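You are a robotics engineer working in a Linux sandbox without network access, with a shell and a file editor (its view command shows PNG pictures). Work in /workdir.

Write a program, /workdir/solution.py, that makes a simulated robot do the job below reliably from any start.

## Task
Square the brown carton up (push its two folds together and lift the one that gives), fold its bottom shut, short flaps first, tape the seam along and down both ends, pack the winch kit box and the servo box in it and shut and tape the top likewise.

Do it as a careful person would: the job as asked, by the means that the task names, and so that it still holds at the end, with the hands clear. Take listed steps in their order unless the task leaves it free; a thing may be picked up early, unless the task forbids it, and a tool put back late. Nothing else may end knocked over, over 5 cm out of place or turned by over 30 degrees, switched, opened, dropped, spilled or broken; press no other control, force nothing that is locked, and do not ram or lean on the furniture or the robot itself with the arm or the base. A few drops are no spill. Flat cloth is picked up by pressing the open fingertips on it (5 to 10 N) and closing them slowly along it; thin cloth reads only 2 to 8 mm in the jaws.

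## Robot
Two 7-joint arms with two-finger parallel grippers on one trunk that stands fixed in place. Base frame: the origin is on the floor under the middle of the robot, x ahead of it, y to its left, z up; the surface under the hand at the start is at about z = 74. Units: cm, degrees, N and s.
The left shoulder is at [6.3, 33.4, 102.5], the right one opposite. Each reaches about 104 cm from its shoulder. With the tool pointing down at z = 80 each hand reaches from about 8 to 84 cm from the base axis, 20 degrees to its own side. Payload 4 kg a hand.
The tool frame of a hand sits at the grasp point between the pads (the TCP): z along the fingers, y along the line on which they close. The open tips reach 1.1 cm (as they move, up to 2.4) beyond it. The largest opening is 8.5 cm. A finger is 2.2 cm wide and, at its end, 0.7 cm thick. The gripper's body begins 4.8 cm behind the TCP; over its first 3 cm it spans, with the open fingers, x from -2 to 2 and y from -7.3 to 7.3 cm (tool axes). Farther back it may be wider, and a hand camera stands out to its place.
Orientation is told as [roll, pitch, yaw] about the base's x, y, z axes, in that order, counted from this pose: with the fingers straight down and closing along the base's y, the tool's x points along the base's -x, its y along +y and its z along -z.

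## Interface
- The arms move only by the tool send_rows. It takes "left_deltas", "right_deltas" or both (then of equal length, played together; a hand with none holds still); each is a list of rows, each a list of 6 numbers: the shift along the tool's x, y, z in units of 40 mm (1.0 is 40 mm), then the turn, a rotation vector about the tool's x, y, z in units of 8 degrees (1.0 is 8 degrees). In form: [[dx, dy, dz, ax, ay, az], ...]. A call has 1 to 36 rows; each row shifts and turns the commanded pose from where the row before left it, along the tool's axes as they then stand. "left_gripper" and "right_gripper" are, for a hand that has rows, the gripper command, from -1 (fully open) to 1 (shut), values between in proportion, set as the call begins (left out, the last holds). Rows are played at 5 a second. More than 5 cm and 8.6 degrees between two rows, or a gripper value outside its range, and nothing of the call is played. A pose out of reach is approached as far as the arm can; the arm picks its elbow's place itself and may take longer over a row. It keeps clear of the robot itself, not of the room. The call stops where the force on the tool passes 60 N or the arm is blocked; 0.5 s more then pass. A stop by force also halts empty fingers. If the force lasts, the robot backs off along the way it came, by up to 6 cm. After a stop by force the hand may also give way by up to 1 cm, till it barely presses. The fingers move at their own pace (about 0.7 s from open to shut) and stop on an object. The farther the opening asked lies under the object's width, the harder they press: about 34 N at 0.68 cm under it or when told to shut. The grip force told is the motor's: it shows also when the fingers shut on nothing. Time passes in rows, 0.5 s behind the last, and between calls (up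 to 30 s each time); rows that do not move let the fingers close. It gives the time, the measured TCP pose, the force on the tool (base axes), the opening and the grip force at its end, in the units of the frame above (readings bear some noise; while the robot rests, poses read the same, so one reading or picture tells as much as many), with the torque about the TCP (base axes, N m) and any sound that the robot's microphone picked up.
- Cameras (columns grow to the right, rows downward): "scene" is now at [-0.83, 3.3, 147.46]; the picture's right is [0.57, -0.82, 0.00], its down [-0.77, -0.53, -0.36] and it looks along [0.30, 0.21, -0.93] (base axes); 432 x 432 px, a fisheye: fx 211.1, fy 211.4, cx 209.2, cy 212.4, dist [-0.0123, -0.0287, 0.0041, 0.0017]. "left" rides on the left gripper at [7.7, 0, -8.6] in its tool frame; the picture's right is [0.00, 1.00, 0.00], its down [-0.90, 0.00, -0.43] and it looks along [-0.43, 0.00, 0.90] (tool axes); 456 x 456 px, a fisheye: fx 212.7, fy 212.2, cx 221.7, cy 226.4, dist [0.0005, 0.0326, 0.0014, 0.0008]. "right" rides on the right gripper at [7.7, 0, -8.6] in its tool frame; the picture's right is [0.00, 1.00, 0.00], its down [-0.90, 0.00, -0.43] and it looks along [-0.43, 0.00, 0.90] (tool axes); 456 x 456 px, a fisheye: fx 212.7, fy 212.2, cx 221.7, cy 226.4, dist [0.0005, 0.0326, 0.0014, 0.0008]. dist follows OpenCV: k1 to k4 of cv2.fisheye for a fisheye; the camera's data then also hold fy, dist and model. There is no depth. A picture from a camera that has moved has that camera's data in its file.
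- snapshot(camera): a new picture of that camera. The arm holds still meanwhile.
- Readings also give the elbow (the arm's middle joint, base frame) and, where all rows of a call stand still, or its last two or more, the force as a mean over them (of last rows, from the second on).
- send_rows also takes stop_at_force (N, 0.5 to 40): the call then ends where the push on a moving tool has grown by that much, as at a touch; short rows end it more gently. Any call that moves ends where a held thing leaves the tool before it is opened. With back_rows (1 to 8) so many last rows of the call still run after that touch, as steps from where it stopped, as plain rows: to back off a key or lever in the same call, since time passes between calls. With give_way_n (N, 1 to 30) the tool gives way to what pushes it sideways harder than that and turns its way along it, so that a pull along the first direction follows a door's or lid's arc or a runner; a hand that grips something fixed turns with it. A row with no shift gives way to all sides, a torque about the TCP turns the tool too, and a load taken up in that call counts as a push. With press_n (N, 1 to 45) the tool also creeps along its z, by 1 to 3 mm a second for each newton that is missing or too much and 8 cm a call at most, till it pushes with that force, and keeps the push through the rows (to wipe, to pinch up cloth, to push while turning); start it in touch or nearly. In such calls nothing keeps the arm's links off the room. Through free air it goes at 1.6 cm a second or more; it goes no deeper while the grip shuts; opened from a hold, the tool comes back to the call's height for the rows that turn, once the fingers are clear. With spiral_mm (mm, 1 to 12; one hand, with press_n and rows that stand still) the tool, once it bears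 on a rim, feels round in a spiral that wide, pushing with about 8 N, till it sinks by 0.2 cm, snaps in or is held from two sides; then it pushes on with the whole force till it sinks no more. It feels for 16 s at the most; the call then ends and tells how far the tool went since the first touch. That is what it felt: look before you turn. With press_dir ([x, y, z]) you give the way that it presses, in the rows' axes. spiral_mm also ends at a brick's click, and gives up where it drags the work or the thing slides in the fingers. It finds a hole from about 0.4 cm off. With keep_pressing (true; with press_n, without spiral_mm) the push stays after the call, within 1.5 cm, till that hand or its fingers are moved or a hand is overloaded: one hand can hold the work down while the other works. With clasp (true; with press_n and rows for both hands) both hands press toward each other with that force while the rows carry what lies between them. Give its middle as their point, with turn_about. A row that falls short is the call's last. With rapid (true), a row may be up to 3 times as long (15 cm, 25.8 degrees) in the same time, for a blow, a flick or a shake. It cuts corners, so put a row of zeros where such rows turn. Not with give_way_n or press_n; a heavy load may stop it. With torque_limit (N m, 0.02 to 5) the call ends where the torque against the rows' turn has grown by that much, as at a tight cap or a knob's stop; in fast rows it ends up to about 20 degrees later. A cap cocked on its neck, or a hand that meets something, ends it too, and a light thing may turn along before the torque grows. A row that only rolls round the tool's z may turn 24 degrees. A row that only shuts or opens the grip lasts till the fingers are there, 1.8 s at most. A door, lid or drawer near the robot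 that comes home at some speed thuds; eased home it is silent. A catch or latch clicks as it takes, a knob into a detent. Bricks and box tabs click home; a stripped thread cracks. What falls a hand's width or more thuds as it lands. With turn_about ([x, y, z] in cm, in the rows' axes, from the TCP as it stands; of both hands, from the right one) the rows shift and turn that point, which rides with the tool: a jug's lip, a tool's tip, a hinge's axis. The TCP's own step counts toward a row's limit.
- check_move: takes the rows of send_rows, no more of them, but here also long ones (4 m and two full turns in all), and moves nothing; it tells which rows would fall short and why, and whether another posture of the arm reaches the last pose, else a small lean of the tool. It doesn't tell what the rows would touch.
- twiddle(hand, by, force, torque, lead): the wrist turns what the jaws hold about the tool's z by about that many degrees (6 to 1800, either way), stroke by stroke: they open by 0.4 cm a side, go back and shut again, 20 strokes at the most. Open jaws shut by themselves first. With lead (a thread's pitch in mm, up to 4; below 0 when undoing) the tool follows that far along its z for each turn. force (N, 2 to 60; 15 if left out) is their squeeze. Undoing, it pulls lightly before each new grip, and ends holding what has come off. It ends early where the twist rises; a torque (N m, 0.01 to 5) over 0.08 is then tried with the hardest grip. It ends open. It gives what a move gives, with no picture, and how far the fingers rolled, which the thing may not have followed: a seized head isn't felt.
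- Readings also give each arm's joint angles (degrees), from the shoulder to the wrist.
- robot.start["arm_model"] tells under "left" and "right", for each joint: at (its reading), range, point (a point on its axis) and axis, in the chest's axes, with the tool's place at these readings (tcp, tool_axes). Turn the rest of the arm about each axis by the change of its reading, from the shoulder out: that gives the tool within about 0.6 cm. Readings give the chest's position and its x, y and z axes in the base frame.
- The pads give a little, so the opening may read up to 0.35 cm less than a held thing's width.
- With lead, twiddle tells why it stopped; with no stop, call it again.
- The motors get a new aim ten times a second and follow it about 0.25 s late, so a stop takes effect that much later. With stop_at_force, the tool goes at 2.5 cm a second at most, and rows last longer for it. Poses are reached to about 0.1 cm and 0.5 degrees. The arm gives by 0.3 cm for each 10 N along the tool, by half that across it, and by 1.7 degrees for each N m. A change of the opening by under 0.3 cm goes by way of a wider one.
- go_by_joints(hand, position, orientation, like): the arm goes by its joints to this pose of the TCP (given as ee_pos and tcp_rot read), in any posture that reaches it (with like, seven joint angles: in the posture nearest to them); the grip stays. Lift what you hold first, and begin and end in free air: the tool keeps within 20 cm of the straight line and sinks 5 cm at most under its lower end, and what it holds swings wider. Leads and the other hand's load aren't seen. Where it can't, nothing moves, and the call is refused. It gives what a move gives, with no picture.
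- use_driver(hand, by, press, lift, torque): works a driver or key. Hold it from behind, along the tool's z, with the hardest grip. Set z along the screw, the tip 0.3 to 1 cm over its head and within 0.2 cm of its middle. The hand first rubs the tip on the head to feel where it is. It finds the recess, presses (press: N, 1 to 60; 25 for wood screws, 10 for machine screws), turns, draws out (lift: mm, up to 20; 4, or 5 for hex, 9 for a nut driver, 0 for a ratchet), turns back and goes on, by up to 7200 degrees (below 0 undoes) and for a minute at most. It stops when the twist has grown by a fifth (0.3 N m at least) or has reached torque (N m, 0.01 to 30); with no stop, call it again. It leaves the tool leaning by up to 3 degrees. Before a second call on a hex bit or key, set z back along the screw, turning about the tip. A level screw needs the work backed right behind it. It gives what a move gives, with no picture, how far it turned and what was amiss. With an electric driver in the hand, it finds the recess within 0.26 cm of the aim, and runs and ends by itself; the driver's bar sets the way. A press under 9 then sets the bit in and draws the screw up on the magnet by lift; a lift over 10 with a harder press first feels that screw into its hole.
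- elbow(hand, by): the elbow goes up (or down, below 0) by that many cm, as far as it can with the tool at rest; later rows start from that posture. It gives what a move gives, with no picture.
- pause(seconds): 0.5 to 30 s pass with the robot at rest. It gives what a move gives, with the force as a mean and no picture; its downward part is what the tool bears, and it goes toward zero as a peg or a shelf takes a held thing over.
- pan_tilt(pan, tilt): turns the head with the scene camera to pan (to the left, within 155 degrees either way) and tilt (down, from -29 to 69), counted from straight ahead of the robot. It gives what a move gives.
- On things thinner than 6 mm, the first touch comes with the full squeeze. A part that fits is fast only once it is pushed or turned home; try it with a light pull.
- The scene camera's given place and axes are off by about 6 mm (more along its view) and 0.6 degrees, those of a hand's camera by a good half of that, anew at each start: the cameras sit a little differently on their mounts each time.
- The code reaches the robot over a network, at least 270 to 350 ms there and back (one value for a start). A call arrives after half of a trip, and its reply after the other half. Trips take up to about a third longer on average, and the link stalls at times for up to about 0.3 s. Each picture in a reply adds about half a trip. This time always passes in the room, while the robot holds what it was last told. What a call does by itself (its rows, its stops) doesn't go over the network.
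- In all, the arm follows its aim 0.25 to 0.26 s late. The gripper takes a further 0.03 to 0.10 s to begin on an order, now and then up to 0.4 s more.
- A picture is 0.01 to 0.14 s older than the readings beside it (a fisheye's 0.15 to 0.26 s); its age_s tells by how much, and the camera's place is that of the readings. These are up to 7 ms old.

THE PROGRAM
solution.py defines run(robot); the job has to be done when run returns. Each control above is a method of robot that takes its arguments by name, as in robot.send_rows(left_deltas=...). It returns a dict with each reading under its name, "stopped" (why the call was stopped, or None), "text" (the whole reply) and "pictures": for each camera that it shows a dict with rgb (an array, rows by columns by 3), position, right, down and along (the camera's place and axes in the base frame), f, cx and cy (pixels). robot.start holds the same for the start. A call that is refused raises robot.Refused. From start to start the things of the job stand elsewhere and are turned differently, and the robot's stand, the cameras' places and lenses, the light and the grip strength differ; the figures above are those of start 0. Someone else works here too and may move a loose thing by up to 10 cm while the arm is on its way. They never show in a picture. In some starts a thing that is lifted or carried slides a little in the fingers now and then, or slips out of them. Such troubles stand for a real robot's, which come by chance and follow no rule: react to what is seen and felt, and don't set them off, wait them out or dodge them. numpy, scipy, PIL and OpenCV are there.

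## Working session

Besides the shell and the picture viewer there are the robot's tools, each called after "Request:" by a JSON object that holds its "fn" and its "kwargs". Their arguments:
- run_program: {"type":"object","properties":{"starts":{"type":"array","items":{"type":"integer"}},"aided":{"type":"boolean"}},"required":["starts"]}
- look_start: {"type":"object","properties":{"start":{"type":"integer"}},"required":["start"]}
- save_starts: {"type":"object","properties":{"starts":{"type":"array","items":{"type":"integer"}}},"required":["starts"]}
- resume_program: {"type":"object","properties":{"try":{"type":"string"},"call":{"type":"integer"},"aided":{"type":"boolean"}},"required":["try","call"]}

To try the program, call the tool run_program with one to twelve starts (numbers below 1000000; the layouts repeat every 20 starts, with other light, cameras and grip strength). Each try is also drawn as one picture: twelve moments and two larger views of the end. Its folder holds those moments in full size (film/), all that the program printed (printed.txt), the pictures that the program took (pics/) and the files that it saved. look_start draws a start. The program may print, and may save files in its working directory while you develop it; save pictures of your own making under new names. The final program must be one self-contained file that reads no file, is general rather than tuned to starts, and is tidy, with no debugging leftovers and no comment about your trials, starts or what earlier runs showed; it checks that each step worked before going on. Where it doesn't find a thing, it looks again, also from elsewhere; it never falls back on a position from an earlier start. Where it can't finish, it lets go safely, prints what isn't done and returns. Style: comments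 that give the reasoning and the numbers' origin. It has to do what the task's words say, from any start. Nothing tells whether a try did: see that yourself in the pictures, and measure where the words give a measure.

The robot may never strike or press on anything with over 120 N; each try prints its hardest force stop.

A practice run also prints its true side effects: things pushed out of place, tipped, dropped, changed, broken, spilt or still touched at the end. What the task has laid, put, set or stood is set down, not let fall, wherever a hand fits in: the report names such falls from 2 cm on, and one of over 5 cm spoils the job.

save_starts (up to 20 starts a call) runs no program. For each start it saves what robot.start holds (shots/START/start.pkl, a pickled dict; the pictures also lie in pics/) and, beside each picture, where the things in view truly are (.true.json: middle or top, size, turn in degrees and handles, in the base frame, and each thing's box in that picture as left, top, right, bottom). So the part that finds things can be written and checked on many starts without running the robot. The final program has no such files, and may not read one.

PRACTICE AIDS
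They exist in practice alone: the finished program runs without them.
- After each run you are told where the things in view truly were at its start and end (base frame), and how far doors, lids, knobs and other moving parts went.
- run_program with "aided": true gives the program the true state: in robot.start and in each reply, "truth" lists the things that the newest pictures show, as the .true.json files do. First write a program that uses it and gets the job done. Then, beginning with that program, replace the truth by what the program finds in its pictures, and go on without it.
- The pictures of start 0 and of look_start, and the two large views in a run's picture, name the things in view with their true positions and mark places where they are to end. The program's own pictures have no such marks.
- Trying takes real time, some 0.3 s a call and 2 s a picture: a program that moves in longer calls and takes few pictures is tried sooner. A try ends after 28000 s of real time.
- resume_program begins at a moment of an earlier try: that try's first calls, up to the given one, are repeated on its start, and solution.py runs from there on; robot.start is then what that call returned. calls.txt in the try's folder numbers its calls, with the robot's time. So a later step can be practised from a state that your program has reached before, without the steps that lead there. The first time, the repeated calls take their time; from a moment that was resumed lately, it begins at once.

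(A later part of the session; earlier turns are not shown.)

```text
truly, at the end (base frame, cm): brown carton middle [46.1, -22.0, 79.2], turned -174.0 degrees; brown carton front top flap middle [45.7, -18.2, 84.3], turned to 90.3 degrees (shut 90.0, open 0.0); brown carton back top flap middle [44.3, -10.5, 84.3], turned to 90.4 degrees (shut 90.0, open 0.0); brown carton back wall middle [43.9, -6.7, 79.2], turned to 91.8 degrees (shut 90.0, open 0.0); red tape gun middle [51.3, -46.1, 76.9], turned 1.0 degrees; brown carton right top flap middle [37.7, -15.1, 83.8], turned to 92.2 degrees (shut 90.0, open 0.0); brown carton left top flap middle [52.3, -13.6, 83.7], turned to 93.9 degrees (shut 90.0, open 0.0); brown carton right wall middle [33.9, -15.6, 79.2], turned to 88.2 degrees (shut 90.0, open 0.0); brown carton left wall middle [56.1, -13.1, 79.2], turned to 88.2 degrees (shut 90.0, open 0.0)
truly, parts that move: brown carton back wall turns from 90 (shut) to 0 (open) degrees: 178 at the start, 45 to 178 on the way, 91.8 at the end; brown carton back bottom flap turns from 90 (shut) to 0 (open) degrees: 0 at the start, 0 to 90.5 on the way, 90.1 at the end; brown carton back top flap turns from 90 (shut) to 0 (open) degrees: 0 at the start, -7.5 to 90.4 on the way, 90.4 at the end; brown carton front bottom flap turns from 90 (shut) to 0 (open) degrees: 0 at the start, 0 to 90.4 on the way, 90 at the end; brown carton front top flap turns from 90 (shut) to 0 (open) degrees: 0 at the start, -7.6 to 90.5 on the way, 90.3 at the end; brown carton left wall turns from 90 (shut) to 0 (open) degrees: 2 at the start, 2 to 135 on the way, 88.2 at the end; brown carton left bottom flap turns from 90 (shut) to 0 (open) degrees: 0 at the start, 0 to 167.8 on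 the way, 89.7 at the end; brown carton left top flap turns from 90 (shut) to 0 (open) degrees: 0 at the start, 0 to 170.5 on the way, 93.9 at the end
Trouble: the load slipped out of the hand.
Done: the carton is packed and taped.

start 1012: the program ran to its end; ended at 805 s after 366 calls; force stops 0; side effects: none; picture: runs/084_start1012/film.png
truly, at the start (base frame, cm): brown carton middle [45.1, -6.7, 74.2], turned -95.0 degrees; winch kit box middle [37.9, 28.0, 76.2], turned 30.0 degrees; brown carton inside top [40.6, -6.3, 81.8], turned -95.0 degrees; servo box middle [63.9, 11.1, 75.8], turned 85.0 degrees; brown carton back top flap middle [52.7, -22.4, 75.1], turned to 0.0 degrees (shut 90.0, open 0.0); brown carton back wall middle [43.8, -21.6, 75.1], turned to 178.0 degrees (shut 90.0, open 0.0); brown carton back bottom flap middle [35.0, -20.9, 75.1], turned to 0.0 degrees (shut 90.0, open 0.0); brown carton front top flap middle [53.9, -7.4, 74.2], turned to 0.0 degrees (shut 90.0, open 0.0); brown carton left top flap middle [53.8, -3.9, 74.8], turned to 0.0 degrees (shut 90.0, open 0.0); brown carton left wall middle [45.4, -3.2, 74.8], turned to 2.0 degrees (shut 90.0, open 0.0); brown carton front bottom flap middle [36.2, -6.0, 74.2], turned to 0.0 degrees (shut 90.0, open 0.0); brown carton left bottom flap middle [36.9, -2.5, 74.8], turned to 0.0 degrees (shut 90.0, open 0.0); red tape gun middle [48.0, -48.9, 76.9], turned 14.0 degrees; carton leaflet middle [82.1, -16.5, 87.3], turned -84.0 degrees; teal club t-shirt middle [80.1, 28.2, 77.8]
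truly, at the end (base frame, cm): brown carton middle [46.6, -21.5, 79.2], turned -174.0 degrees; brown carton back top flap middle [45.1, -10.1, 84.3], turned to 90.4 degrees (shut 90.0, open 0.0); brown carton front top flap middle [46.2, -17.7, 84.3], turned to 90.2 degrees (shut 90.0, open 0.0); brown carton back wall middle [44.7, -6.3, 79.2], turned to 91.5 degrees (shut 90.0, open 0.0); red tape gun middle [47.9, -48.7, 76.9], turned 15.0 degrees; brown carton right top flap middle [38.3, -14.5, 83.8], turned to 91.6 degrees (shut 90.0, open 0.0); brown carton left top flap middle [53.0, -13.3, 83.8], turned to 91.1 degrees (shut 90.0, open 0.0); brown carton right wall middle [34.5, -15.0, 79.2], turned to 88.5 degrees (shut 90.0, open 0.0); brown carton left wall middle [56.8, -12.8, 79.2], turned to 88.5 degrees (shut 90.0, open 0.0)
truly, parts that move: brown carton back top flap turns from 90 (shut) to 0 (open) degrees: 0 at the start, -7.7 to 90.4 on the way, 90.4 at the end; brown carton back wall turns from 90 (shut) to 0 (open) degrees: 178 at the start, 45 to 178 on the way, 91.5 at the end; brown carton back bottom flap turns from 90 (shut) to 0 (open) degrees: 0 at the start, -0.5 to 90.5 on the way, 90.2 at the end; brown carton front top flap turns from 90 (shut) to 0 (open) degrees: 0 at the start, -7.7 to 90.4 on the way, 90.2 at the end; brown carton left top flap turns from 90 (shut) to 0 (open) degrees: 0 at the start, 0 to 168 on the way, 91.1 at the end; brown carton left wall turns from 90 (shut) to 0 (open) degrees: 2 at the start, 2 to 135 on the way, 88.5 at the end; brown carton front bottom flap turns from 90 (shut) to 0 (open) degrees: 0 at the start, -0.6 to 90.4 on the way, 90 at the end; brown carton left bottom flap turns from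 90 (shut) to 0 (open) degrees: 0 at the start, 0 to 168.6 on the way, 89.7 at the end
Done: the carton is packed and taped.

start 1013: the program ran to its end; ended at 836 s after 380 calls; force stops 0; side effects: none; picture: runs/084_start1013/film.png
truly, at the start (base frame, cm): winch kit box middle [52.3, 29.1, 76.2], turned 8.0 degrees; brown carton inside top [50.6, -3.8, 81.8], turned -119.0 degrees; servo box middle [53.9, 15.2, 75.8], turned 19.0 degrees; brown carton back wall middle [47.2, -19.1, 75.1], turned to 178.0 degrees (shut 90.0, open 0.0); brown carton back top flap middle [55.0, -23.4, 75.1], turned to 0.0 degrees (shut 90.0, open 0.0); brown carton back bottom flap middle [39.4, -14.7, 75.1], turned to 0.0 degrees (shut 90.0, open 0.0); brown carton front top flap middle [62.3, -10.3, 74.2], turned to 0.0 degrees (shut 90.0, open 0.0); brown carton left wall middle [56.2, -2.9, 74.8], turned to 2.0 degrees (shut 90.0, open 0.0); brown carton left top flap middle [63.6, -7.0, 74.8], turned to 0.0 degrees (shut 90.0, open 0.0); brown carton front bottom flap middle [46.7, -1.6, 74.2], turned to 0.0 degrees (shut 90.0, open 0.0); brown carton left bottom flap middle [48.8, 1.2, 74.8], turned to 0.0 degrees (shut 90.0, open 0.0); carton leaflet middle [83.4, -12.9, 87.3], turned -86.0 degrees; red tape gun middle [55.8, -45.3, 76.9], turned -5.0 degrees; teal club t-shirt middle [80.1, 28.2, 77.8]
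truly, at the end (base frame, cm): brown carton middle [46.0, -21.6, 79.2], turned -175.0 degrees; brown carton front top flap middle [45.7, -17.8, 84.3], turned to 90.2 degrees (shut 90.0, open 0.0); brown carton back top flap middle [44.5, -10.2, 84.3], turned to 90.4 degrees (shut 90.0, open 0.0); brown carton back wall middle [44.2, -6.4, 79.2], turned to 92.3 degrees (shut 90.0, open 0.0); brown carton right top flap middle [37.7, -14.5, 83.7], turned to 92.6 degrees (shut 90.0, open 0.0); brown carton left top flap middle [52.4, -13.5, 83.8], turned to 92.3 degrees (shut 90.0, open 0.0); red tape gun middle [56.2, -45.1, 76.9], turned -4.0 degrees; brown carton right wall middle [33.9, -14.9, 79.2], turned to 87.7 degrees (shut 90.0, open 0.0); brown carton left wall middle [56.2, -13.1, 79.2], turned to 87.7 degrees (shut 90.0, open 0.0)
truly, parts that move: brown carton back wall turns from 90 (shut) to 0 (open) degrees: 178 at the start, 45 to 178 on the way, 92.3 at the end; brown carton back top flap turns from 90 (shut) to 0 (open) degrees: 0 at the start, -6.4 to 90.4 on the way, 90.4 at the end; brown carton back bottom flap turns from 90 (shut) to 0 (open) degrees: 0 at the start, -1.5 to 90.4 on the way, 90.1 at the end; brown carton front top flap turns from 90 (shut) to 0 (open) degrees: 0 at the start, -6.8 to 90.4 on the way, 90.2 at the end; brown carton left wall turns from 90 (shut) to 0 (open) degrees: 2 at the start, 2 to 135 on the way, 87.7 at the end; brown carton left top flap turns from 90 (shut) to 0 (open) degrees: 0 at the start, 0 to 169.6 on the way, 92.3 at the end; brown carton front bottom flap turns from 90 (shut) to 0 (open) degrees: 0 at the start, -1.5 to 90.5 on the way, 90 at the end; brown carton left bottom flap turns from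 90 (shut) to 0 (open) degrees: 0 at the start, 0 to 172 on the way, 91.8 at the end
Done: the carton is packed and taped.

start 1014: the program ran to its end; ended at 884 s after 380 calls; force stops 0; side effects: none; picture: runs/084_start1014/film.png
truly, at the start (base frame, cm): winch kit box middle [36.8, 18.1, 76.2], turned 114.0 degrees; brown carton inside top [39.4, -7.2, 81.8], turned -89.0 degrees; servo box middle [49.4, 14.5, 75.8], turned -34.0 degrees; brown carton back top flap middle [53.0, -22.0, 75.1], turned to 0.0 degrees (shut 90.0, open 0.0); brown carton back wall middle [44.1, -22.1, 75.1], turned to 178.0 degrees (shut 90.0, open 0.0); brown carton back bottom flap middle [35.3, -22.3, 75.1], turned to 0.0 degrees (shut 90.0, open 0.0); carton leaflet middle [70.9, -12.9, 87.3], turned -84.0 degrees; brown carton front top flap middle [52.8, -7.0, 74.2], turned to 0.0 degrees (shut 90.0, open 0.0); brown carton left top flap middle [52.3, -3.5, 74.8], turned to 0.0 degrees (shut 90.0, open 0.0); brown carton left wall middle [43.9, -3.6, 74.8], turned to 2.0 degrees (shut 90.0, open 0.0); red tape gun middle [46.9, -45.5, 76.9], turned 10.0 degrees; brown carton front bottom flap middle [35.0, -7.3, 74.2], turned to 0.0 degrees (shut 90.0, open 0.0); brown carton left bottom flap middle [35.4, -3.8, 74.8], turned to 0.0 degrees (shut 90.0, open 0.0)
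truly, at the end (base frame, cm): brown carton middle [43.2, -21.5, 79.2], turned -174.0 degrees; brown carton front top flap middle [42.8, -17.7, 84.3], turned to 90.2 degrees (shut 90.0, open 0.0); brown carton back top flap middle [41.4, -10.1, 84.3], turned to 90.4 degrees (shut 90.0, open 0.0); red tape gun middle [47.0, -45.6, 76.9], turned 10.0 degrees; brown carton back wall middle [41.0, -6.3, 79.2], turned to 92.4 degrees (shut 90.0, open 0.0); brown carton left top flap middle [49.5, -13.2, 83.7], turned to 92.8 degrees (shut 90.0, open 0.0); brown carton right top flap middle [34.8, -14.5, 83.7], turned to 92.5 degrees (shut 90.0, open 0.0); brown carton left wall middle [53.2, -12.7, 79.2], turned to 87.6 degrees (shut 90.0, open 0.0); brown carton right wall middle [31.0, -15.1, 79.2], turned to 87.6 degrees (shut 90.0, open 0.0); carton leaflet middle [70.9, -12.9, 87.3], turned -84.0 degrees
truly, parts that move: brown carton back top flap turns from 90 (shut) to 0 (open) degrees: 0 at the start, -7.1 to 90.4 on the way, 90.4 at the end; brown carton back wall turns from 90 (shut) to 0 (open) degrees: 178 at the start, 45 to 178 on the way, 92.4 at the end; brown carton back bottom flap turns from 90 (shut) to 0 (open) degrees: 0 at the start, 0 to 90.4 on the way, 90.1 at the end; brown carton front top flap turns from 90 (shut) to 0 (open) degrees: 0 at the start, -7.1 to 90.4 on the way, 90.2 at the end; brown carton left top flap turns from 90 (shut) to 0 (open) degrees: 0 at the start, 0 to 169.4 on the way, 92.8 at the end; brown carton left wall turns from 90 (shut) to 0 (open) degrees: 2 at the start, 2 to 135 on the way, 87.6 at the end; brown carton front bottom flap turns from 90 (shut) to 0 (open) degrees: 0 at the start, 0 to 90.4 on the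 way, 90.1 at the end; brown carton left bottom flap turns from 90 (shut) to 0 (open) degrees: 0 at the start, 0 to 172 on the way, 90.7 at the end
Done: the carton is packed and taped.

start 1026: the program ran to its end; ended at 877 s after 401 calls; force stops 0; side effects: none; picture: runs/084_start1026/film.png
truly, at the start (base frame, cm): brown carton middle [51.9, -14.1, 74.2], turned -110.0 degrees; winch kit box middle [40.1, 3.4, 76.2], turned -172.0 degrees; brown carton inside top [47.7, -12.6, 81.8], turned -110.0 degrees; servo box middle [41.7, 13.4, 75.8], turned 92.0 degrees; brown carton back top flap middle [55.1, -31.3, 75.1], turned to 0.0 degrees (shut 90.0, open 0.0); brown carton back wall middle [46.8, -28.2, 75.1], turned to 178.0 degrees (shut 90.0, open 0.0); brown carton left bottom flap middle [45.1, -8.0, 74.8], turned to 0.0 degrees (shut 90.0, open 0.0); red tape gun middle [47.4, -53.1, 76.9], turned 0.0 degrees; teal club t-shirt middle [80.1, 18.2, 77.8]; brown carton left wall middle [53.1, -10.8, 74.8], turned to 2.0 degrees (shut 90.0, open 0.0); brown carton back bottom flap middle [38.4, -25.2, 75.1], turned to 0.0 degrees (shut 90.0, open 0.0); brown carton front bottom flap middle [43.5, -11.1, 74.2], turned to 0.0 degrees (shut 90.0, open 0.0); brown carton left top flap middle [61.1, -13.7, 74.8], turned to 0.0 degrees (shut 90.0, open 0.0); brown carton front top flap middle [60.2, -17.2, 74.2], turned to 0.0 degrees (shut 90.0, open 0.0); carton leaflet middle [83.2, -34.8, 87.3], turned -97.0 degrees
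truly, at the end (base frame, cm): brown carton middle [46.3, -21.7, 79.2], turned -174.0 degrees; brown carton front top flap middle [45.9, -17.9, 84.3], turned to 90.3 degrees (shut 90.0, open 0.0); brown carton back top flap middle [44.7, -10.2, 84.3], turned to 90.4 degrees (shut 90.0, open 0.0); brown carton back wall middle [44.3, -6.4, 79.2], turned to 91.5 degrees (shut 90.0, open 0.0); brown carton right top flap middle [38.0, -14.7, 83.8], turned to 92.3 degrees (shut 90.0, open 0.0); brown carton left top flap middle [52.7, -13.4, 83.8], turned to 92.0 degrees (shut 90.0, open 0.0); red tape gun middle [47.4, -52.7, 76.9], turned 0.0 degrees; brown carton right wall middle [34.2, -15.2, 79.2], turned to 88.5 degrees (shut 90.0, open 0.0); brown carton left wall middle [56.4, -12.9, 79.2], turned to 88.5 degrees (shut 90.0, open 0.0)
truly, parts that move: brown carton back top flap turns from 90 (shut) to 0 (open) degrees: 0 at the start, -9.6 to 90.4 on the way, 90.4 at the end; brown carton back wall turns from 90 (shut) to 0 (open) degrees: 178 at the start, 45 to 178 on the way, 91.5 at the end; brown carton left bottom flap turns from 90 (shut) to 0 (open) degrees: 0 at the start, 0 to 172 on the way, 91.8 at the end; brown carton left wall turns from 90 (shut) to 0 (open) degrees: 2 at the start, 2 to 135 on the way, 88.5 at the end; brown carton back bottom flap turns from 90 (shut) to 0 (open) degrees: 0 at the start, 0 to 90.3 on the way, 90 at the end; brown carton front bottom flap turns from 90 (shut) to 0 (open) degrees: 0 at the start, 0 to 90.4 on the way, 90 at the end; brown carton left top flap turns from 90 (shut) to 0 (open) degrees: 0 at the start, 0 to 168.7 on the way, 92 at the end; brown carton front top flap turns from 90 (shut) to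 0 (open) degrees: 0 at the start, -7.2 to 90.4 on the way, 90.3 at the end
Done: the carton is packed and taped.

start 1028: the program ran to its end; ended at 846 s after 366 calls; force stops 0; side effects: none; picture: runs/084_start1028/film.png
truly, at the start (base frame, cm): brown carton middle [49.6, 1.4, 74.2], turned -94.0 degrees; winch kit box middle [33.9, 28.1, 76.2], turned -65.0 degrees; brown carton inside top [45.1, 1.7, 81.8], turned -94.0 degrees; servo box middle [55.6, 27.2, 75.8], turned -74.0 degrees; brown carton back wall middle [48.5, -13.6, 75.1], turned to 178.0 degrees (shut 90.0, open 0.0); brown carton back bottom flap middle [39.6, -12.9, 75.1], turned to 0.0 degrees (shut 90.0, open 0.0); teal club t-shirt middle [75.1, 33.1, 77.8]; brown carton back top flap middle [57.3, -14.2, 75.1], turned to 0.0 degrees (shut 90.0, open 0.0); brown carton front bottom flap middle [40.7, 2.0, 74.2], turned to 0.0 degrees (shut 90.0, open 0.0); brown carton left wall middle [49.9, 4.9, 74.8], turned to 2.0 degrees (shut 90.0, open 0.0); brown carton left bottom flap middle [41.4, 5.5, 74.8], turned to 0.0 degrees (shut 90.0, open 0.0); brown carton front top flap middle [58.5, 0.7, 74.2], turned to 0.0 degrees (shut 90.0, open 0.0); brown carton left top flap middle [58.3, 4.2, 74.8], turned to 0.0 degrees (shut 90.0, open 0.0); carton leaflet middle [78.7, -9.9, 87.3], turned -107.0 degrees
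truly, at the end (base frame, cm): brown carton middle [42.9, -21.3, 79.2], turned -175.0 degrees; brown carton back top flap middle [41.5, -9.8, 84.3], turned to 90.4 degrees (shut 90.0, open 0.0); brown carton front top flap middle [42.6, -17.5, 84.3], turned to 90.3 degrees (shut 90.0, open 0.0); red tape gun middle [45.6, -46.0, 76.9], turned 18.0 degrees; brown carton back wall middle [41.1, -6.0, 79.2], turned to 91.8 degrees (shut 90.0, open 0.0); brown carton left top flap middle [49.4, -13.1, 83.8], turned to 91.3 degrees (shut 90.0, open 0.0); brown carton right top flap middle [34.7, -14.2, 83.7], turned to 92.6 degrees (shut 90.0, open 0.0); brown carton left wall middle [53.2, -12.7, 79.2], turned to 88.2 degrees (shut 90.0, open 0.0); brown carton right wall middle [30.9, -14.6, 79.2], turned to 88.2 degrees (shut 90.0, open 0.0)
truly, parts that move: brown carton back wall turns from 90 (shut) to 0 (open) degrees: 178 at the start, 45.1 to 178 on the way, 91.8 at the end; brown carton back bottom flap turns from 90 (shut) to 0 (open) degrees: 0 at the start, -0.3 to 90.3 on the way, 90 at the end; brown carton back top flap turns from 90 (shut) to 0 (open) degrees: 0 at the start, -7.4 to 90.4 on the way, 90.4 at the end; brown carton front bottom flap turns from 90 (shut) to 0 (open) degrees: 0 at the start, -0.1 to 90.3 on the way, 90 at the end; brown carton left wall turns from 90 (shut) to 0 (open) degrees: 2 at the start, 2 to 134.9 on the way, 88.2 at the end; brown carton left bottom flap turns from 90 (shut) to 0 (open) degrees: 0 at the start, 0 to 172 on the way, 91.1 at the end; brown carton front top flap turns from 90 (shut) to 0 (open) degrees: 0 at the start, -7.2 to 90.4 on the way, 90.3 at the end; brown carton left top flap turns from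 90 (shut) to 0 (open) degrees: 0 at the start, 0 to 167.2 on the way, 91.3 at the end
Done: the carton is packed and taped.

start 1029: the program ran to its end; ended at 922 s after 400 calls; force stops 0; side effects: none; picture: runs/084_start1029/film.png
truly, at the start (base frame, cm): brown carton middle [49.3, -5.7, 74.2], turned -89.0 degrees; winch kit box middle [34.0, 11.0, 76.2], turned -11.0 degrees; brown carton inside top [44.9, -5.7, 81.8], turned -89.0 degrees; servo box middle [42.3, 20.8, 75.8], turned 145.0 degrees; brown carton back bottom flap middle [40.6, -20.8, 75.1], turned to 0.0 degrees (shut 90.0, open 0.0); brown carton left wall middle [49.3, -2.2, 74.8], turned to 2.0 degrees (shut 90.0, open 0.0); brown carton back wall middle [49.5, -20.7, 75.1], turned to 178.0 degrees (shut 90.0, open 0.0); brown carton left top flap middle [57.8, -2.1, 74.8], turned to 0.0 degrees (shut 90.0, open 0.0); teal club t-shirt middle [75.1, 28.1, 77.8]; brown carton left bottom flap middle [40.8, -2.3, 74.8], turned to 0.0 degrees (shut 90.0, open 0.0); brown carton front bottom flap middle [40.4, -5.8, 74.2], turned to 0.0 degrees (shut 90.0, open 0.0); brown carton front top flap middle [58.2, -5.6, 74.2], turned to 0.0 degrees (shut 90.0, open 0.0); brown carton back top flap middle [58.4, -20.5, 75.1], turned to 0.0 degrees (shut 90.0, open 0.0); red tape gun middle [44.6, -47.5, 76.9], turned 24.0 degrees; carton leaflet middle [78.7, -16.4, 87.3], turned -85.0 degrees
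truly, at the end (base frame, cm): brown carton middle [41.9, -21.7, 79.2], turned -175.0 degrees; brown carton front top flap middle [41.5, -17.9, 84.3], turned to 90.3 degrees (shut 90.0, open 0.0); brown carton back top flap middle [40.5, -10.3, 84.3], turned to 90.4 degrees (shut 90.0, open 0.0); red tape gun middle [44.7, -47.3, 76.9], turned 24.0 degrees; brown carton back wall middle [40.1, -6.5, 79.2], turned to 91.2 degrees (shut 90.0, open 0.0); brown carton left top flap middle [48.3, -13.5, 83.7], turned to 92.7 degrees (shut 90.0, open 0.0); brown carton right top flap middle [33.6, -14.7, 83.8], turned to 92.5 degrees (shut 90.0, open 0.0); brown carton left wall middle [52.1, -13.0, 79.2], turned to 88.8 degrees (shut 90.0, open 0.0); brown carton right wall middle [29.8, -15.1, 79.2], turned to 88.8 degrees (shut 90.0, open 0.0)
truly, parts that move: brown carton back bottom flap turns from 90 (shut) to 0 (open) degrees: 0 at the start, 0 to 90.4 on the way, 90.1 at the end; brown carton left wall turns from 90 (shut) to 0 (open) degrees: 2 at the start, 2 to 135 on the way, 88.8 at the end; brown carton back wall turns from 90 (shut) to 0 (open) degrees: 178 at the start, 45 to 178 on the way, 91.2 at the end; brown carton left top flap turns from 90 (shut) to 0 (open) degrees: 0 at the start, 0 to 169.1 on the way, 92.7 at the end; brown carton left bottom flap turns from 90 (shut) to 0 (open) degrees: 0 at the start, 0 to 172 on the way, 91.1 at the end; brown carton front bottom flap turns from 90 (shut) to 0 (open) degrees: 0 at the start, -0.7 to 90.5 on the way, 90 at the end; brown carton front top flap turns from 90 (shut) to 0 (open) degrees: 0 at the start, -7.4 to 90.4 on the way, 90.3 at the end; brown carton back top flap turns from 90 (shut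) to 0 (open) degrees: 0 at the start, -7.3 to 90.4 on the way, 90.4 at the end
Trouble: the load slipped out of the hand.
Done: the carton is packed and taped.

start 1030: the program ran to its end; ended at 819 s after 362 calls; force stops 0; side effects: none; picture: runs/084_start1030/film.png
truly, at the start (base frame, cm): brown carton middle [35.5, -1.2, 74.2], turned -66.0 degrees; winch kit box middle [38.3, 20.2, 76.2], turned -20.0 degrees; brown carton inside top [31.4, -3.0, 81.8], turned -66.0 degrees; servo box middle [42.9, 33.4, 75.8], turned -145.0 degrees; carton leaflet middle [68.3, -6.6, 87.3], turned -76.0 degrees; brown carton back top flap middle [49.6, -11.4, 75.1], turned to 0.0 degrees (shut 90.0, open 0.0); brown carton back wall middle [41.5, -14.9, 75.1], turned to 178.0 degrees (shut 90.0, open 0.0); brown carton back bottom flap middle [33.3, -18.5, 75.1], turned to 0.0 degrees (shut 90.0, open 0.0); brown carton front top flap middle [43.6, 2.4, 74.2], turned to 0.0 degrees (shut 90.0, open 0.0); brown carton left top flap middle [41.9, 5.4, 74.8], turned to 0.0 degrees (shut 90.0, open 0.0); brown carton left wall middle [34.1, 2.1, 74.8], turned to 2.0 degrees (shut 90.0, open 0.0); red tape gun middle [43.5, -43.2, 76.9], turned -4.0 degrees; brown carton front bottom flap middle [27.3, -4.7, 74.2], turned to 0.0 degrees (shut 90.0, open 0.0); teal club t-shirt middle [70.1, 33.2, 77.8]; brown carton left bottom flap middle [26.3, -1.3, 74.8], turned to 0.0 degrees (shut 90.0, open 0.0)
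truly, at the end (base frame, cm): brown carton middle [38.9, -21.8, 79.2], turned -175.0 degrees; brown carton front top flap middle [38.6, -18.0, 84.3], turned to 90.1 degrees (shut 90.0, open 0.0); brown carton back top flap middle [37.5, -10.4, 84.3], turned to 90.4 degrees (shut 90.0, open 0.0); red tape gun middle [43.5, -43.1, 76.9], turned -4.0 degrees; brown carton back wall middle [37.2, -6.6, 79.2], turned to 92.2 degrees (shut 90.0, open 0.0); brown carton left top flap middle [45.4, -13.7, 83.7], turned to 92.7 degrees (shut 90.0, open 0.0); brown carton right top flap middle [30.7, -14.6, 83.8], turned to 92.1 degrees (shut 90.0, open 0.0); brown carton left wall middle [49.2, -13.3, 79.2], turned to 87.8 degrees (shut 90.0, open 0.0); brown carton right wall middle [26.9, -15.1, 79.2], turned to 87.8 degrees (shut 90.0, open 0.0); carton leaflet middle [68.3, -6.6, 87.3], turned -76.0 degrees
truly, parts that move: brown carton back top flap turns from 90 (shut) to 0 (open) degrees: 0 at the start, -7.1 to 90.4 on the way, 90.4 at the end; brown carton back wall turns from 90 (shut) to 0 (open) degrees: 178 at the start, 45 to 178 on the way, 92.2 at the end; brown carton back bottom flap turns from 90 (shut) to 0 (open) degrees: 0 at the start, 0 to 90.5 on the way, 90.1 at the end; brown carton front top flap turns from 90 (shut) to 0 (open) degrees: 0 at the start, -3.6 to 90.4 on the way, 90.1 at the end; brown carton left top flap turns from 90 (shut) to 0 (open) degrees: 0 at the start, -0.1 to 168.5 on the way, 92.7 at the end; brown carton left wall turns from 90 (shut) to 0 (open) degrees: 2 at the start, 2 to 135 on the way, 87.8 at the end; brown carton front bottom flap turns from 90 (shut) to 0 (open) degrees: 0 at the start, 0 to 90.5 on the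 way, 90 at the end; brown carton left bottom flap turns from 90 (shut) to 0 (open) degrees: 0 at the start, 0 to 171.3 on the way, 89.8 at the end
Done: the carton is packed and taped.

start 1031: the program ran to its end; ended at 782 s after 381 calls; force stops 0; side effects: none; picture: runs/084_start1031/film.png
truly, at the start (base frame, cm): brown carton middle [49.5, -6.0, 74.2], turned -90.0 degrees; winch kit box middle [44.1, 12.8, 76.2], turned 60.0 degrees; brown carton inside top [45.0, -6.0, 81.8], turned -90.0 degrees; servo box middle [62.6, 25.0, 75.8], turned 70.0 degrees; brown carton back wall middle [49.5, -21.0, 75.1], turned to 178.0 degrees (shut 90.0, open 0.0); brown carton back top flap middle [58.4, -21.0, 75.1], turned to 0.0 degrees (shut 90.0, open 0.0); brown carton back bottom flap middle [40.6, -21.0, 75.1], turned to 0.0 degrees (shut 90.0, open 0.0); brown carton front top flap middle [58.4, -6.0, 74.2], turned to 0.0 degrees (shut 90.0, open 0.0); brown carton left wall middle [49.5, -2.5, 74.8], turned to 2.0 degrees (shut 90.0, open 0.0); brown carton left top flap middle [58.0, -2.5, 74.8], turned to 0.0 degrees (shut 90.0, open 0.0); brown carton front bottom flap middle [40.6, -6.0, 74.2], turned to 0.0 degrees (shut 90.0, open 0.0); brown carton left bottom flap middle [41.0, -2.5, 74.8], turned to 0.0 degrees (shut 90.0, open 0.0); carton leaflet middle [77.5, -13.5, 87.3], turned -90.0 degrees; teal club t-shirt middle [80.1, 28.2, 77.8]; red tape gun middle [50.5, -46.4, 76.9], turned 0.0 degrees
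truly, at the end (base frame, cm): brown carton middle [44.5, -21.6, 79.2], turned 179.0 degrees; winch kit box middle [44.6, -14.0, 76.6], turned 87.0 degrees; brown carton inside top [44.7, -13.9, 74.8], turned 179.0 degrees; servo box middle [45.2, 1.1, 75.8], turned 80.0 degrees; brown carton back top flap middle [44.9, -5.7, 88.1], turned to -7.7 degrees (shut 90.0, open 0.0); brown carton front top flap middle [44.5, -22.1, 88.1], turned to -7.7 degrees (shut 90.0, open 0.0); brown carton back wall middle [44.9, -6.2, 79.2], turned to 90.2 degrees (shut 90.0, open 0.0); brown carton left top flap middle [55.9, -14.2, 87.7], turned to 0.0 degrees (shut 90.0, open 0.0); brown carton right top flap middle [33.5, -13.7, 87.7], turned to -0.0 degrees (shut 90.0, open 0.0); red tape gun middle [50.6, -46.4, 76.9], turned 0.0 degrees; brown carton left wall middle [55.9, -14.2, 79.2], turned to 89.8 degrees (shut 90.0, open 0.0); brown carton right wall middle [33.5, -13.6, 79.2], turned to 89.8 degrees (shut 90.0, open 0.0); brown carton back bottom flap middle [44.8, -10.0, 74.2], turned to 90.2 degrees (shut 90.0, open 0.0); brown carton front bottom flap middle [44.6, -17.8, 74.2], turned to 90.3 degrees (shut 90.0, open 0.0); brown carton left bottom flap middle [52.1, -14.1, 74.6], turned to 89.9 degrees (shut 90.0, open 0.0); brown carton right bottom flap middle [37.3, -13.7, 74.6], turned to 90.0 degrees (shut 90.0, open 0.0)
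truly, parts that move: brown carton back wall turns from 90 (shut) to 0 (open) degrees: 178 at the start, 45 to 178 on the way, 90.2 at the end; brown carton back top flap turns from 90 (shut) to 0 (open) degrees: 0 at the start, -10.1 to 1.3 on the way, -7.7 at the end; brown carton back bottom flap turns from 90 (shut) to 0 (open) degrees: 0 at the start, -1.4 to 90.5 on the way, 90.2 at the end; brown carton front top flap turns from 90 (shut) to 0 (open) degrees: 0 at the start, -7.7 to 1.8 on the way, -7.7 at the end; brown carton left wall turns from 90 (shut) to 0 (open) degrees: 2 at the start, 2 to 135 on the way, 89.8 at the end; brown carton left top flap turns from 90 (shut) to 0 (open) degrees: 0 at the start, 0 to 0 on the way, 0 at the end; brown carton front bottom flap turns from 90 (shut) to 0 (open) degrees: 0 at the start, -1.4 to 90.5 on the way, 90.3 at the end; brown carton left bottom flap turns from 90 (shut) to 0 (open) degrees: 0 at the start, 0 to 170.7 on the way, 89.9 at the end
Trouble: the short flaps did not go down.
Trouble: the load slipped out of the hand.
Trouble: a finger met the servo box.
Trouble: a finger met the servo box.
Trouble: a finger met the servo box.
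Trouble: a finger met the servo box.
Trouble: a finger met the servo box.
Trouble: a finger met the servo box.
Not done: pack the servo box; turn the short flaps toward the hands; fold the top's short flaps; turn the seam toward the robot; fold the top's long flaps; tape the top.
```

View /workdir/runs/084_start1031/film.png

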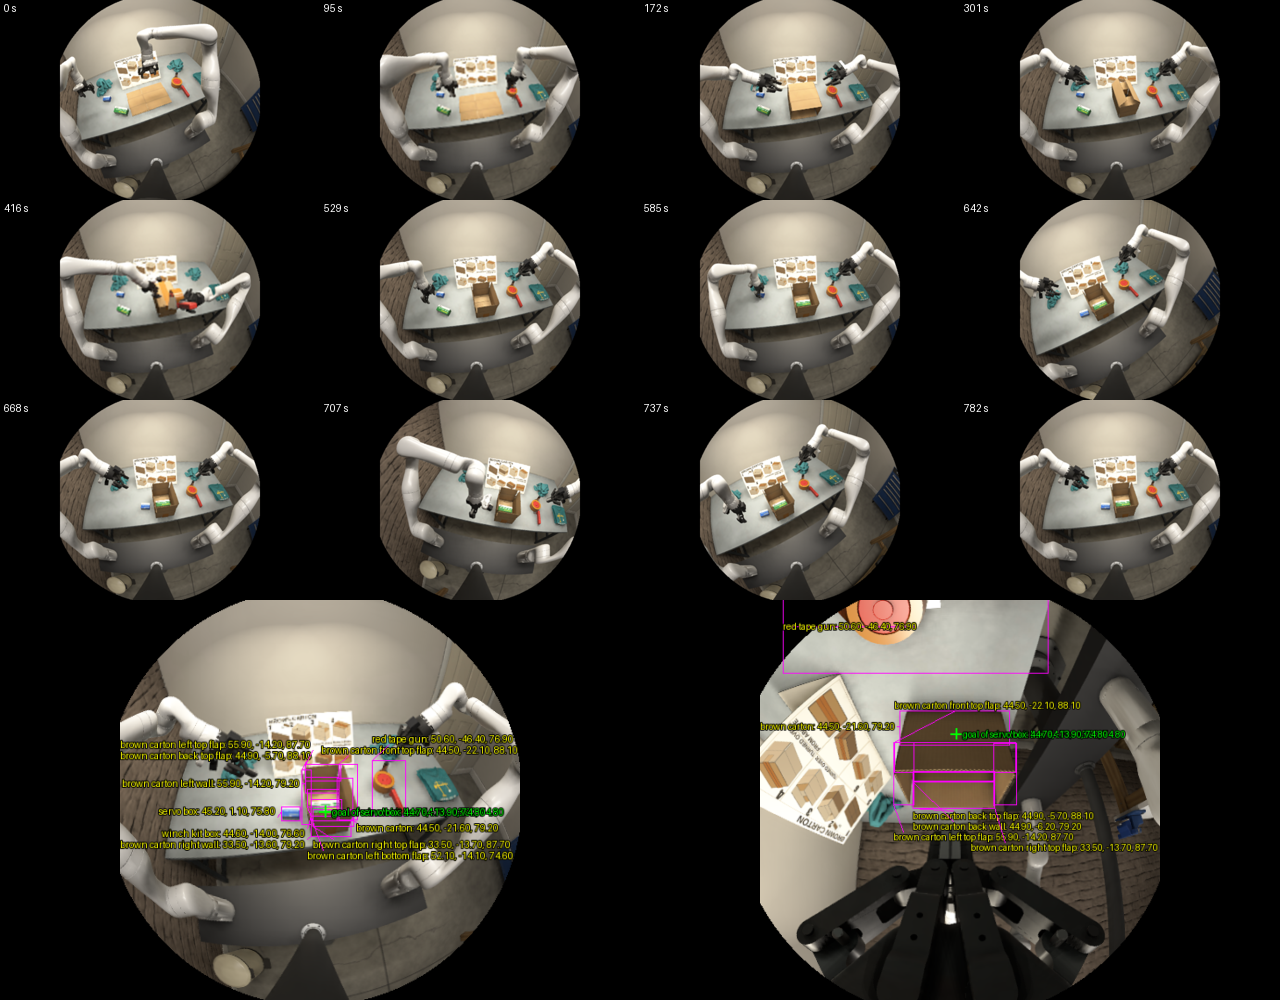

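```bash
cd /workdir; sed -n '1,24p;225,545p' solution.py
```

```text
"""Erect a flat carton, tape its bottom, pack two boxes in it and tape its top.

Units are cm, degrees and N; places are in the robot's base frame.
"""
import itertools
import math
from collections import namedtuple
from contextlib import suppress

import cv2
import numpy as np
from scipy.optimize import minimize
from scipy.spatial.transform import Rotation

X, Y, Z = np.eye(3)
LEFT, RIGHT = BOTH = ("left", "right")
SIDE = {LEFT: 1.0, RIGHT: -1.0}
TABLE = 74.0
TRIES = 7                             # at each step, before the job is given up

Pose = namedtuple("Pose", "p R")


class Trouble(Exception):
OPEN, SHUT = 8.5, 0.0


def tip_length(gap):
    """How far the fingertips reach beyond the TCP; they swing back as they open."""
    return float(np.interp(gap, [0, 3, 5, 7, 8.5], [2.4, 2.3, 2.05, 1.6, 1.1]))


def putting(point, R, part):
    """The pose with axes R that puts a part of the hand (tool axes) at the point."""
    return Pose(point - R @ part, R)


class Hands:
    """Moves the hands along poses in the base frame and keeps the newest readings."""

    def __init__(self, robot):
        self.robot = robot
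        self.reading = robot.start
        self.arm = {hand: Arm(robot.start, hand) for hand in BOTH}
        self.aim = {hand: self.pose(hand) for hand in BOTH}
        self.loaded = set()           # hands that hold something
        self.heard = []

    def pose(self, hand):
        angles = self.reading[hand + "_tcp_rot"]
        return Pose(vec(*self.reading[hand + "_ee_pos"]),
                    Rotation.from_euler("xyz", angles, degrees=True).as_matrix() @ DOWN)

    def force(self, hand):
        return vec(*self.reading[hand + "_wrist_force"])

    def gap(self, hand):
        return self.reading[hand + "_finger_gap"]

    def joints(self, hand):
        return vec(*self.reading[hand + "_joint angles"])

    def call(self, name, keep=(), **arguments):
        """Calls the robot. Hands not named in keep take their next rows from where they are."""
        try:
            self.reading = getattr(self.robot, name)(**arguments)
        except self.robot.Refused as refusal:
            raise Trouble(f"{name} was refused: {refusal}") from None
        for hand in BOTH:
            if hand not in keep or self.reading["stopped"]:
                self.aim[hand] = self.pose(hand)
        self.heard += [line for line in self.reading["text"].splitlines() if "heard" in line]
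        return self.reading["stopped"]

    def count(self, sound):
        return sum(line.count(sound) for line in self.heard)

    def at_rest(self, hand):
        """Once a push is off, the hand is where it aims."""
        self.aim[hand] = self.pose(hand)

    def rows(self, hand, path):
        poses = [self.aim[hand]] + path
        return [np.r_[a.R.T @ (b.p - a.p) / 4, turn_of(a.R.T @ b.R) / 8].tolist()
                for a, b in zip(poses, poses[1:])]

    def play(self, paths, gaps=None, **options):
        """Plays a path for one hand or both. Tells whether a wanted touch ended it."""
        count = max(map(len, paths.values()))
        paths = {hand: path + path[-1:] * (count - len(path)) for hand, path in paths.items()}
        feeling = "press_n" in options
        arguments = {hand + "_deltas": self.rows(hand, path[:36]) for hand, path in paths.items()}
        for hand, gap in (gaps or {}).items():
            arguments[hand + "_gripper"] = 1 - 2 * gap / OPEN
        stopped = self.call("send_rows", keep=() if feeling else paths, **arguments, **options)
        # Whatever is carried here is over 2 cm thick.
        emptied = {hand for hand in self.loaded if self.gap(hand) < 1.2}
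        if emptied:
            self.loaded -= emptied
            raise Trouble("the load slipped out of the hand")
        if stopped and "left the tool" in stopped:
            # Fingers that come off a surface give this stop too. Only shutting tells of a loss.
            for hand in [hand for hand in self.loaded if hand + " hand" in stopped]:
                self.jaws({hand: SHUT})
            return self.play({hand: self.rest_of(hand, path) for hand, path in paths.items()},
                             gaps, **options)
        if stopped:
            if "stop_at_force" in options:
                return True
            raise Trouble(stopped)
        for hand, path in paths.items() if not feeling else ():
            self.aim[hand] = path[:36][-1]
            miss = np.linalg.norm(self.pose(hand).p - self.aim[hand].p)
            # Unloaded, the hand is where it aims, so the sum of the rows cannot drift.
            if miss > 2.5 or hand not in self.loaded and np.linalg.norm(self.force(hand)) < 2.5:
                self.aim[hand] = self.pose(hand)
            if miss > 2.5:
                raise Trouble(f"the {hand} hand fell {miss:.0f} cm short")
        if count > 36:
            return self.play({hand: path[36:] for hand, path in paths.items()}, **options)
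        return False

    def follow(self, paths, **options):
        """Makes the steps of these paths from wherever pressing has taken each hand."""
        for first in range(0, len(next(iter(paths.values()))) - 1, 36):
            self.aim.update({hand: path[first] for hand, path in paths.items()})
            self.play({hand: path[first + 1:first + 37] for hand, path in paths.items()}, **options)
            if any(apart(paths[hand][:first + 37][-1], self.pose(hand)) > 6 for hand in paths):
                raise Trouble("the hands have strayed from their way")

    def rest_of(self, hand, path):
        here = self.aim[hand]
        index = nearest(path, here)
        return between(here, path[index]) + path[index + 1:]

    def move(self, goals, gaps=None, step=4.0, turn=7.5, **options):
        """Moves each hand straight to its goal, or through its list of goals."""
        paths = {hand: through(self.aim[hand], *(goal if isinstance(goal, list) else [goal]),
                               step=step, turn=turn) for hand, goal in goals.items()}
        return self.play(paths, gaps, **options)

    def shift(self, shifts, **options):
        return self.move({hand: shifted(self.aim[hand], by) for hand, by in shifts.items()},
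                         **options)

    def jaws(self, gaps):
        self.play({hand: [self.aim[hand]] for hand in gaps}, gaps)

    def press(self, hand, path, direction, force, **options):
        """Follows the path while pushing along direction (base axes) with that force."""
        self.play({hand: path}, press_n=force,
                  press_dir=(self.aim[hand].R.T @ direction).tolist(), **options)

    def lasting(self, hand, poses):
        """How well the present posture lasts through these poses, and the best posture for them."""
        arm, now = self.arm[hand], self.joints(hand)
        path = poses[:1] + through(*poses, step=9, turn=18)
        as_is = arm.merit(now, between(self.aim[hand], poses[0], 9, 18) + path)
        # 12 degrees of margin cover what the robot's own choice of elbow adds.
        return (as_is, None) if as_is >= 12 else arm.plan(path, now, as_is)

    def reach(self, plans, gaps=None):
        """Takes each hand to the first of its poses, in a posture that lasts through the rest.

        Rows are preferred: they go straight, while a move by the joints swings out.
        """
        for hand, poses in plans.items():
            merit, posture = self.lasting(hand, poses)
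            if merit == -math.inf:
                raise Trouble(f"the {hand} hand cannot reach {np.round(poses[0].p)}")
            if posture is not None:
                angles = Rotation.from_matrix(poses[0].R @ DOWN).as_euler("xyz", degrees=True)
                stopped = self.call("go_by_joints", hand=hand, position=poses[0].p.tolist(),
                                    orientation=angles.tolist(), like=posture.tolist())
                if stopped:
                    raise Trouble(stopped)
        self.move({hand: poses[0] for hand, poses in plans.items()}, gaps)

    def reaches(self, hand, path):
        reply = self.robot.check_move(**{hand + "_deltas": self.rows(hand, path)})
        return "(row" not in reply["text"]      # it names each row that falls short

    def picture(self, camera):
        return self.robot.snapshot(camera=camera)["pictures"][camera]


# ---------------------------------------------------------------- the things

# Colour classes of a pixel. HIDDEN is the robot itself or outside the picture.
HIDDEN, PLAIN, BRIGHT, SHADE, DARK, BROWN, RED, GREEN, BLUE, TEAL = range(10)


def evidence(votes):
    """What a pixel of each class says for a part being there; -1 unless votes names it."""
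    table = np.full(10, -1.0, np.float32)
    for colour, vote in {HIDDEN: 0, **votes}.items():
        table[colour] = vote
    return table


def block(x, y, z):
    """The corners of a block that spans these three ranges."""
    return np.array(list(itertools.product(x, y, z)), float)


class Place(namedtuple("Place", "x y yaw")):
    """Where a thing stands on the table, and the heading of its own x axis."""

    @property
    def along(self):
        return heading(self.yaw)

    @property
    def across(self):
        return heading(self.yaw + 90)

    def point(self, along=0.0, across=0.0, up=0.0):
        return vec(self.x, self.y, TABLE + up) + self.along * along + self.across * across

    def turned_near(self, yaw):
        """The same place for a thing that looks alike after half a turn."""
        return self._replace(yaw=yaw + wrap(self.yaw - yaw, 180))

    def distance(self, other):
        return math.hypot(self.x - other.x, self.y - other.y)


# parts: (evidence, pieces) pairs; a later part covers an earlier one. A piece is convex and given
# by its corners in the thing's own axes, with z from the table up. patch: the height and the
# width of its colour's patch, where a search sets out from. period: the turn that leaves it alike.
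Shape = namedtuple("Shape", "name parts colour patch period glossy")

# The carton, measured between the middles of its 0.35 cm card.
LENGTH, WIDTH, DEPTH, FLAP, CARD = 22.3, 15.35, 10.1, 7.5, 0.35
CARD_EVIDENCE = evidence({BROWN: 1, DARK: 0, BRIGHT: -0.6, RED: 0, GREEN: 0, BLUE: 0})
TUBE = DEPTH / 2 + FLAP               # half its length with the flaps straight out


def carton_shape(pieces, height):
    return Shape("carton", [(CARD_EVIDENCE, pieces)], BROWN, (height, 20), 180, False)


def flat_carton():
    """Its x axis runs from fold to fold."""
    half = (LENGTH + WIDTH) / 2 - CARD
    return carton_shape([block((-half, half), (-TUBE, TUBE), (0, 0.9))], 0.9)


def lying_carton(corner=90.0):
    """A tube on a long wall, x across that wall; corner is its inner angle at the +x edge."""
    lean = vec(-cos(corner), 0, sin(corner)) * WIDTH
    low = [vec(s * LENGTH / 2, 0, CARD / 2) for s in (1, -1)]
    ring = [low[0], low[0] + lean, low[1] + lean, low[1]]
    return carton_shape([np.array([a - Y * TUBE, a + Y * TUBE, b + Y * TUBE, b - Y * TUBE])
                         for a, b in zip(ring, ring[1:] + ring[:1])], WIDTH / 2)


def rim_height(on_flaps):
    """Height over the table of the top of a standing carton's walls."""
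    return DEPTH + (FLAP if on_flaps else CARD)


def standing_carton(on_flaps, short=0.0, long=0.0):
    """x along the seam; the upper flaps are folded inward by short and long degrees."""
    rim, faces = rim_height(on_flaps), []
    for out, half, side, fold in ((X, LENGTH / 2, Y * WIDTH / 2, short),
                                  (Y, WIDTH / 2, X * LENGTH / 2, long)):
        for sign in (1, -1):
            foot = sign * out * (half + CARD / 2)
            hinge = foot + Z * rim
            tip = hinge + FLAP * (Z * cos(fold) - sign * out * sin(fold))
            faces += [np.array([a - side, a + side, b + side, b - side])
                      for a, b in ((foot, hinge), (hinge, tip))]
    return carton_shape(faces, rim / 2 + 2)


def box_shape(name, colour, length, width, height):
    """A coloured box, whose gloss may glare. A white strip takes up a third of its top; burnt out
    beside a bluish table, it passes for brown."""
    body = block((-length / 2, length / 2), (-width / 2, width / 2), (0, height))
    strip = block((-length / 2, length / 2), (-width / 2, -width / 6), (height, height))
    return Shape(name, [(evidence({colour: 1, DARK: 0.5, SHADE: 0, BRIGHT: -0.1, TEAL: 0}), [body]),
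                        (evidence({BRIGHT: 0.5, PLAIN: -0.1, BROWN: -0.1, SHADE: -0.5}), [strip])],
                 colour, (0.7 * height, width), 360, True)


Box = namedtuple("Box", "length width height shape")
WINCH = Box(12.0, 5.5, 4.4, box_shape("winch kit box", GREEN, 12.0, 5.5, 4.4))
SERVO = Box(7.5, 5.0, 3.6, box_shape("servo box", BLUE, 7.5, 5.0, 3.6))

# The tape gun lies on its side plate: x from the handle to the roller, measured from its middle.
ROLL, ROLL_RADIUS = vec(3.65, 0.9, 2.9), 5.4


def gun_axes(yaw, slope=0.0, roll=0.0):
    """It points down by slope; a roll of 90 degrees stands it upright, roller below."""
    return rot(Z, yaw) @ rot(Y, slope) @ rot(X, roll)


def disc(radius, z):
    """A circle about the axis of the roll of tape."""
    return np.array([at_height(ROLL, z) + radius * heading(a) for a in range(0, 360, 20)])


HANDLE_PART = (evidence({RED: 1, DARK: 0, BRIGHT: -0.5, BROWN: -0.5}),
               [block((-15.35, -2.6), (-2.8, -0.6), (1.4, 4.4))])
HUB_PART = (evidence({RED: 1, DARK: 0, BRIGHT: -0.3}), [disc(3.8, 5.5)])
GUN = Shape("tape gun", [HANDLE_PART, HUB_PART], RED, (4.5, 16), 360, False)


def fallen_gun(hub_shows):
    """The gun seen from its hub's or its plate's side. Its tape is about as brown as card,
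    so it counts for less than the red parts."""
    roll = (0.5 * evidence({BROWN: 0.4, DARK: 0, RED: -0.5}),
            [np.vstack([disc(ROLL_RADIUS, 0.5), disc(ROLL_RADIUS, 5.3)])])
    corners = np.array([[-3.5, -3, 0], [14.5, -6.4, 0], [15, -4.4, 0], [5, 2.4, 0], [-3.5, 2.4, 0]])
    plate = (evidence(dict.fromkeys(range(10), 0.0) | {RED: -1}), [corners])
    face = [HUB_PART] if hub_shows else [(HUB_PART[0], [disc(3.8, 0.4)]), plate]
    return GUN._replace(parts=[roll, HANDLE_PART, *face], patch=(5, 8))


# How it can come to rest: the height of its handle's middle, its slope and its roll.
HANDLE_MIDDLE = vec(-9.0, -1.7, 2.9)
GUN_RESTS = ((2.9, 0, 0), (2.9, 0, 180), (4.2, -17, -90), (12.8, 23, -90), (2.4, -7, 90))


# -------------------------------------------------------------------- vision

def colour_classes(rgb, table):
    """Classes by hue, saturation and brightness, all relative to the table's own colour."""
    hue, saturation, value = cv2.split(cv2.cvtColor(rgb / table.astype(np.float32),
                                                    cv2.COLOR_RGB2HSV))
    classes = np.select([value < 0.42, value < 0.72, value < 1.13], [DARK, SHADE, PLAIN], BRIGHT)
    burnt = rgb[..., :2].min(axis=2) > 250
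    classes[burnt] = BRIGHT
    # The table's saturation stays under 0.1. Card has 0.42, so its edge lies at half of
    # that, but it pales where the picture is burnt out. In the dark, noise looks like colour.
    floor = np.where(value < 0.42, 0.3, 0.14) + (value < 0.14)
    card = np.where(burnt, 0.09, floor + 0.07)
    for colour, low, high, least in ((RED, -25, 17, floor), (BROWN, 17, 68, card),
                                     (GREEN, 68, 162, floor), (TEAL, 162, 192, floor),
                                     (BLUE, 192, 270, floor)):
        classes[(saturation > least) & ((hue - low) % 360 < high - low)] = colour
    return classes.astype(np.uint8)
```

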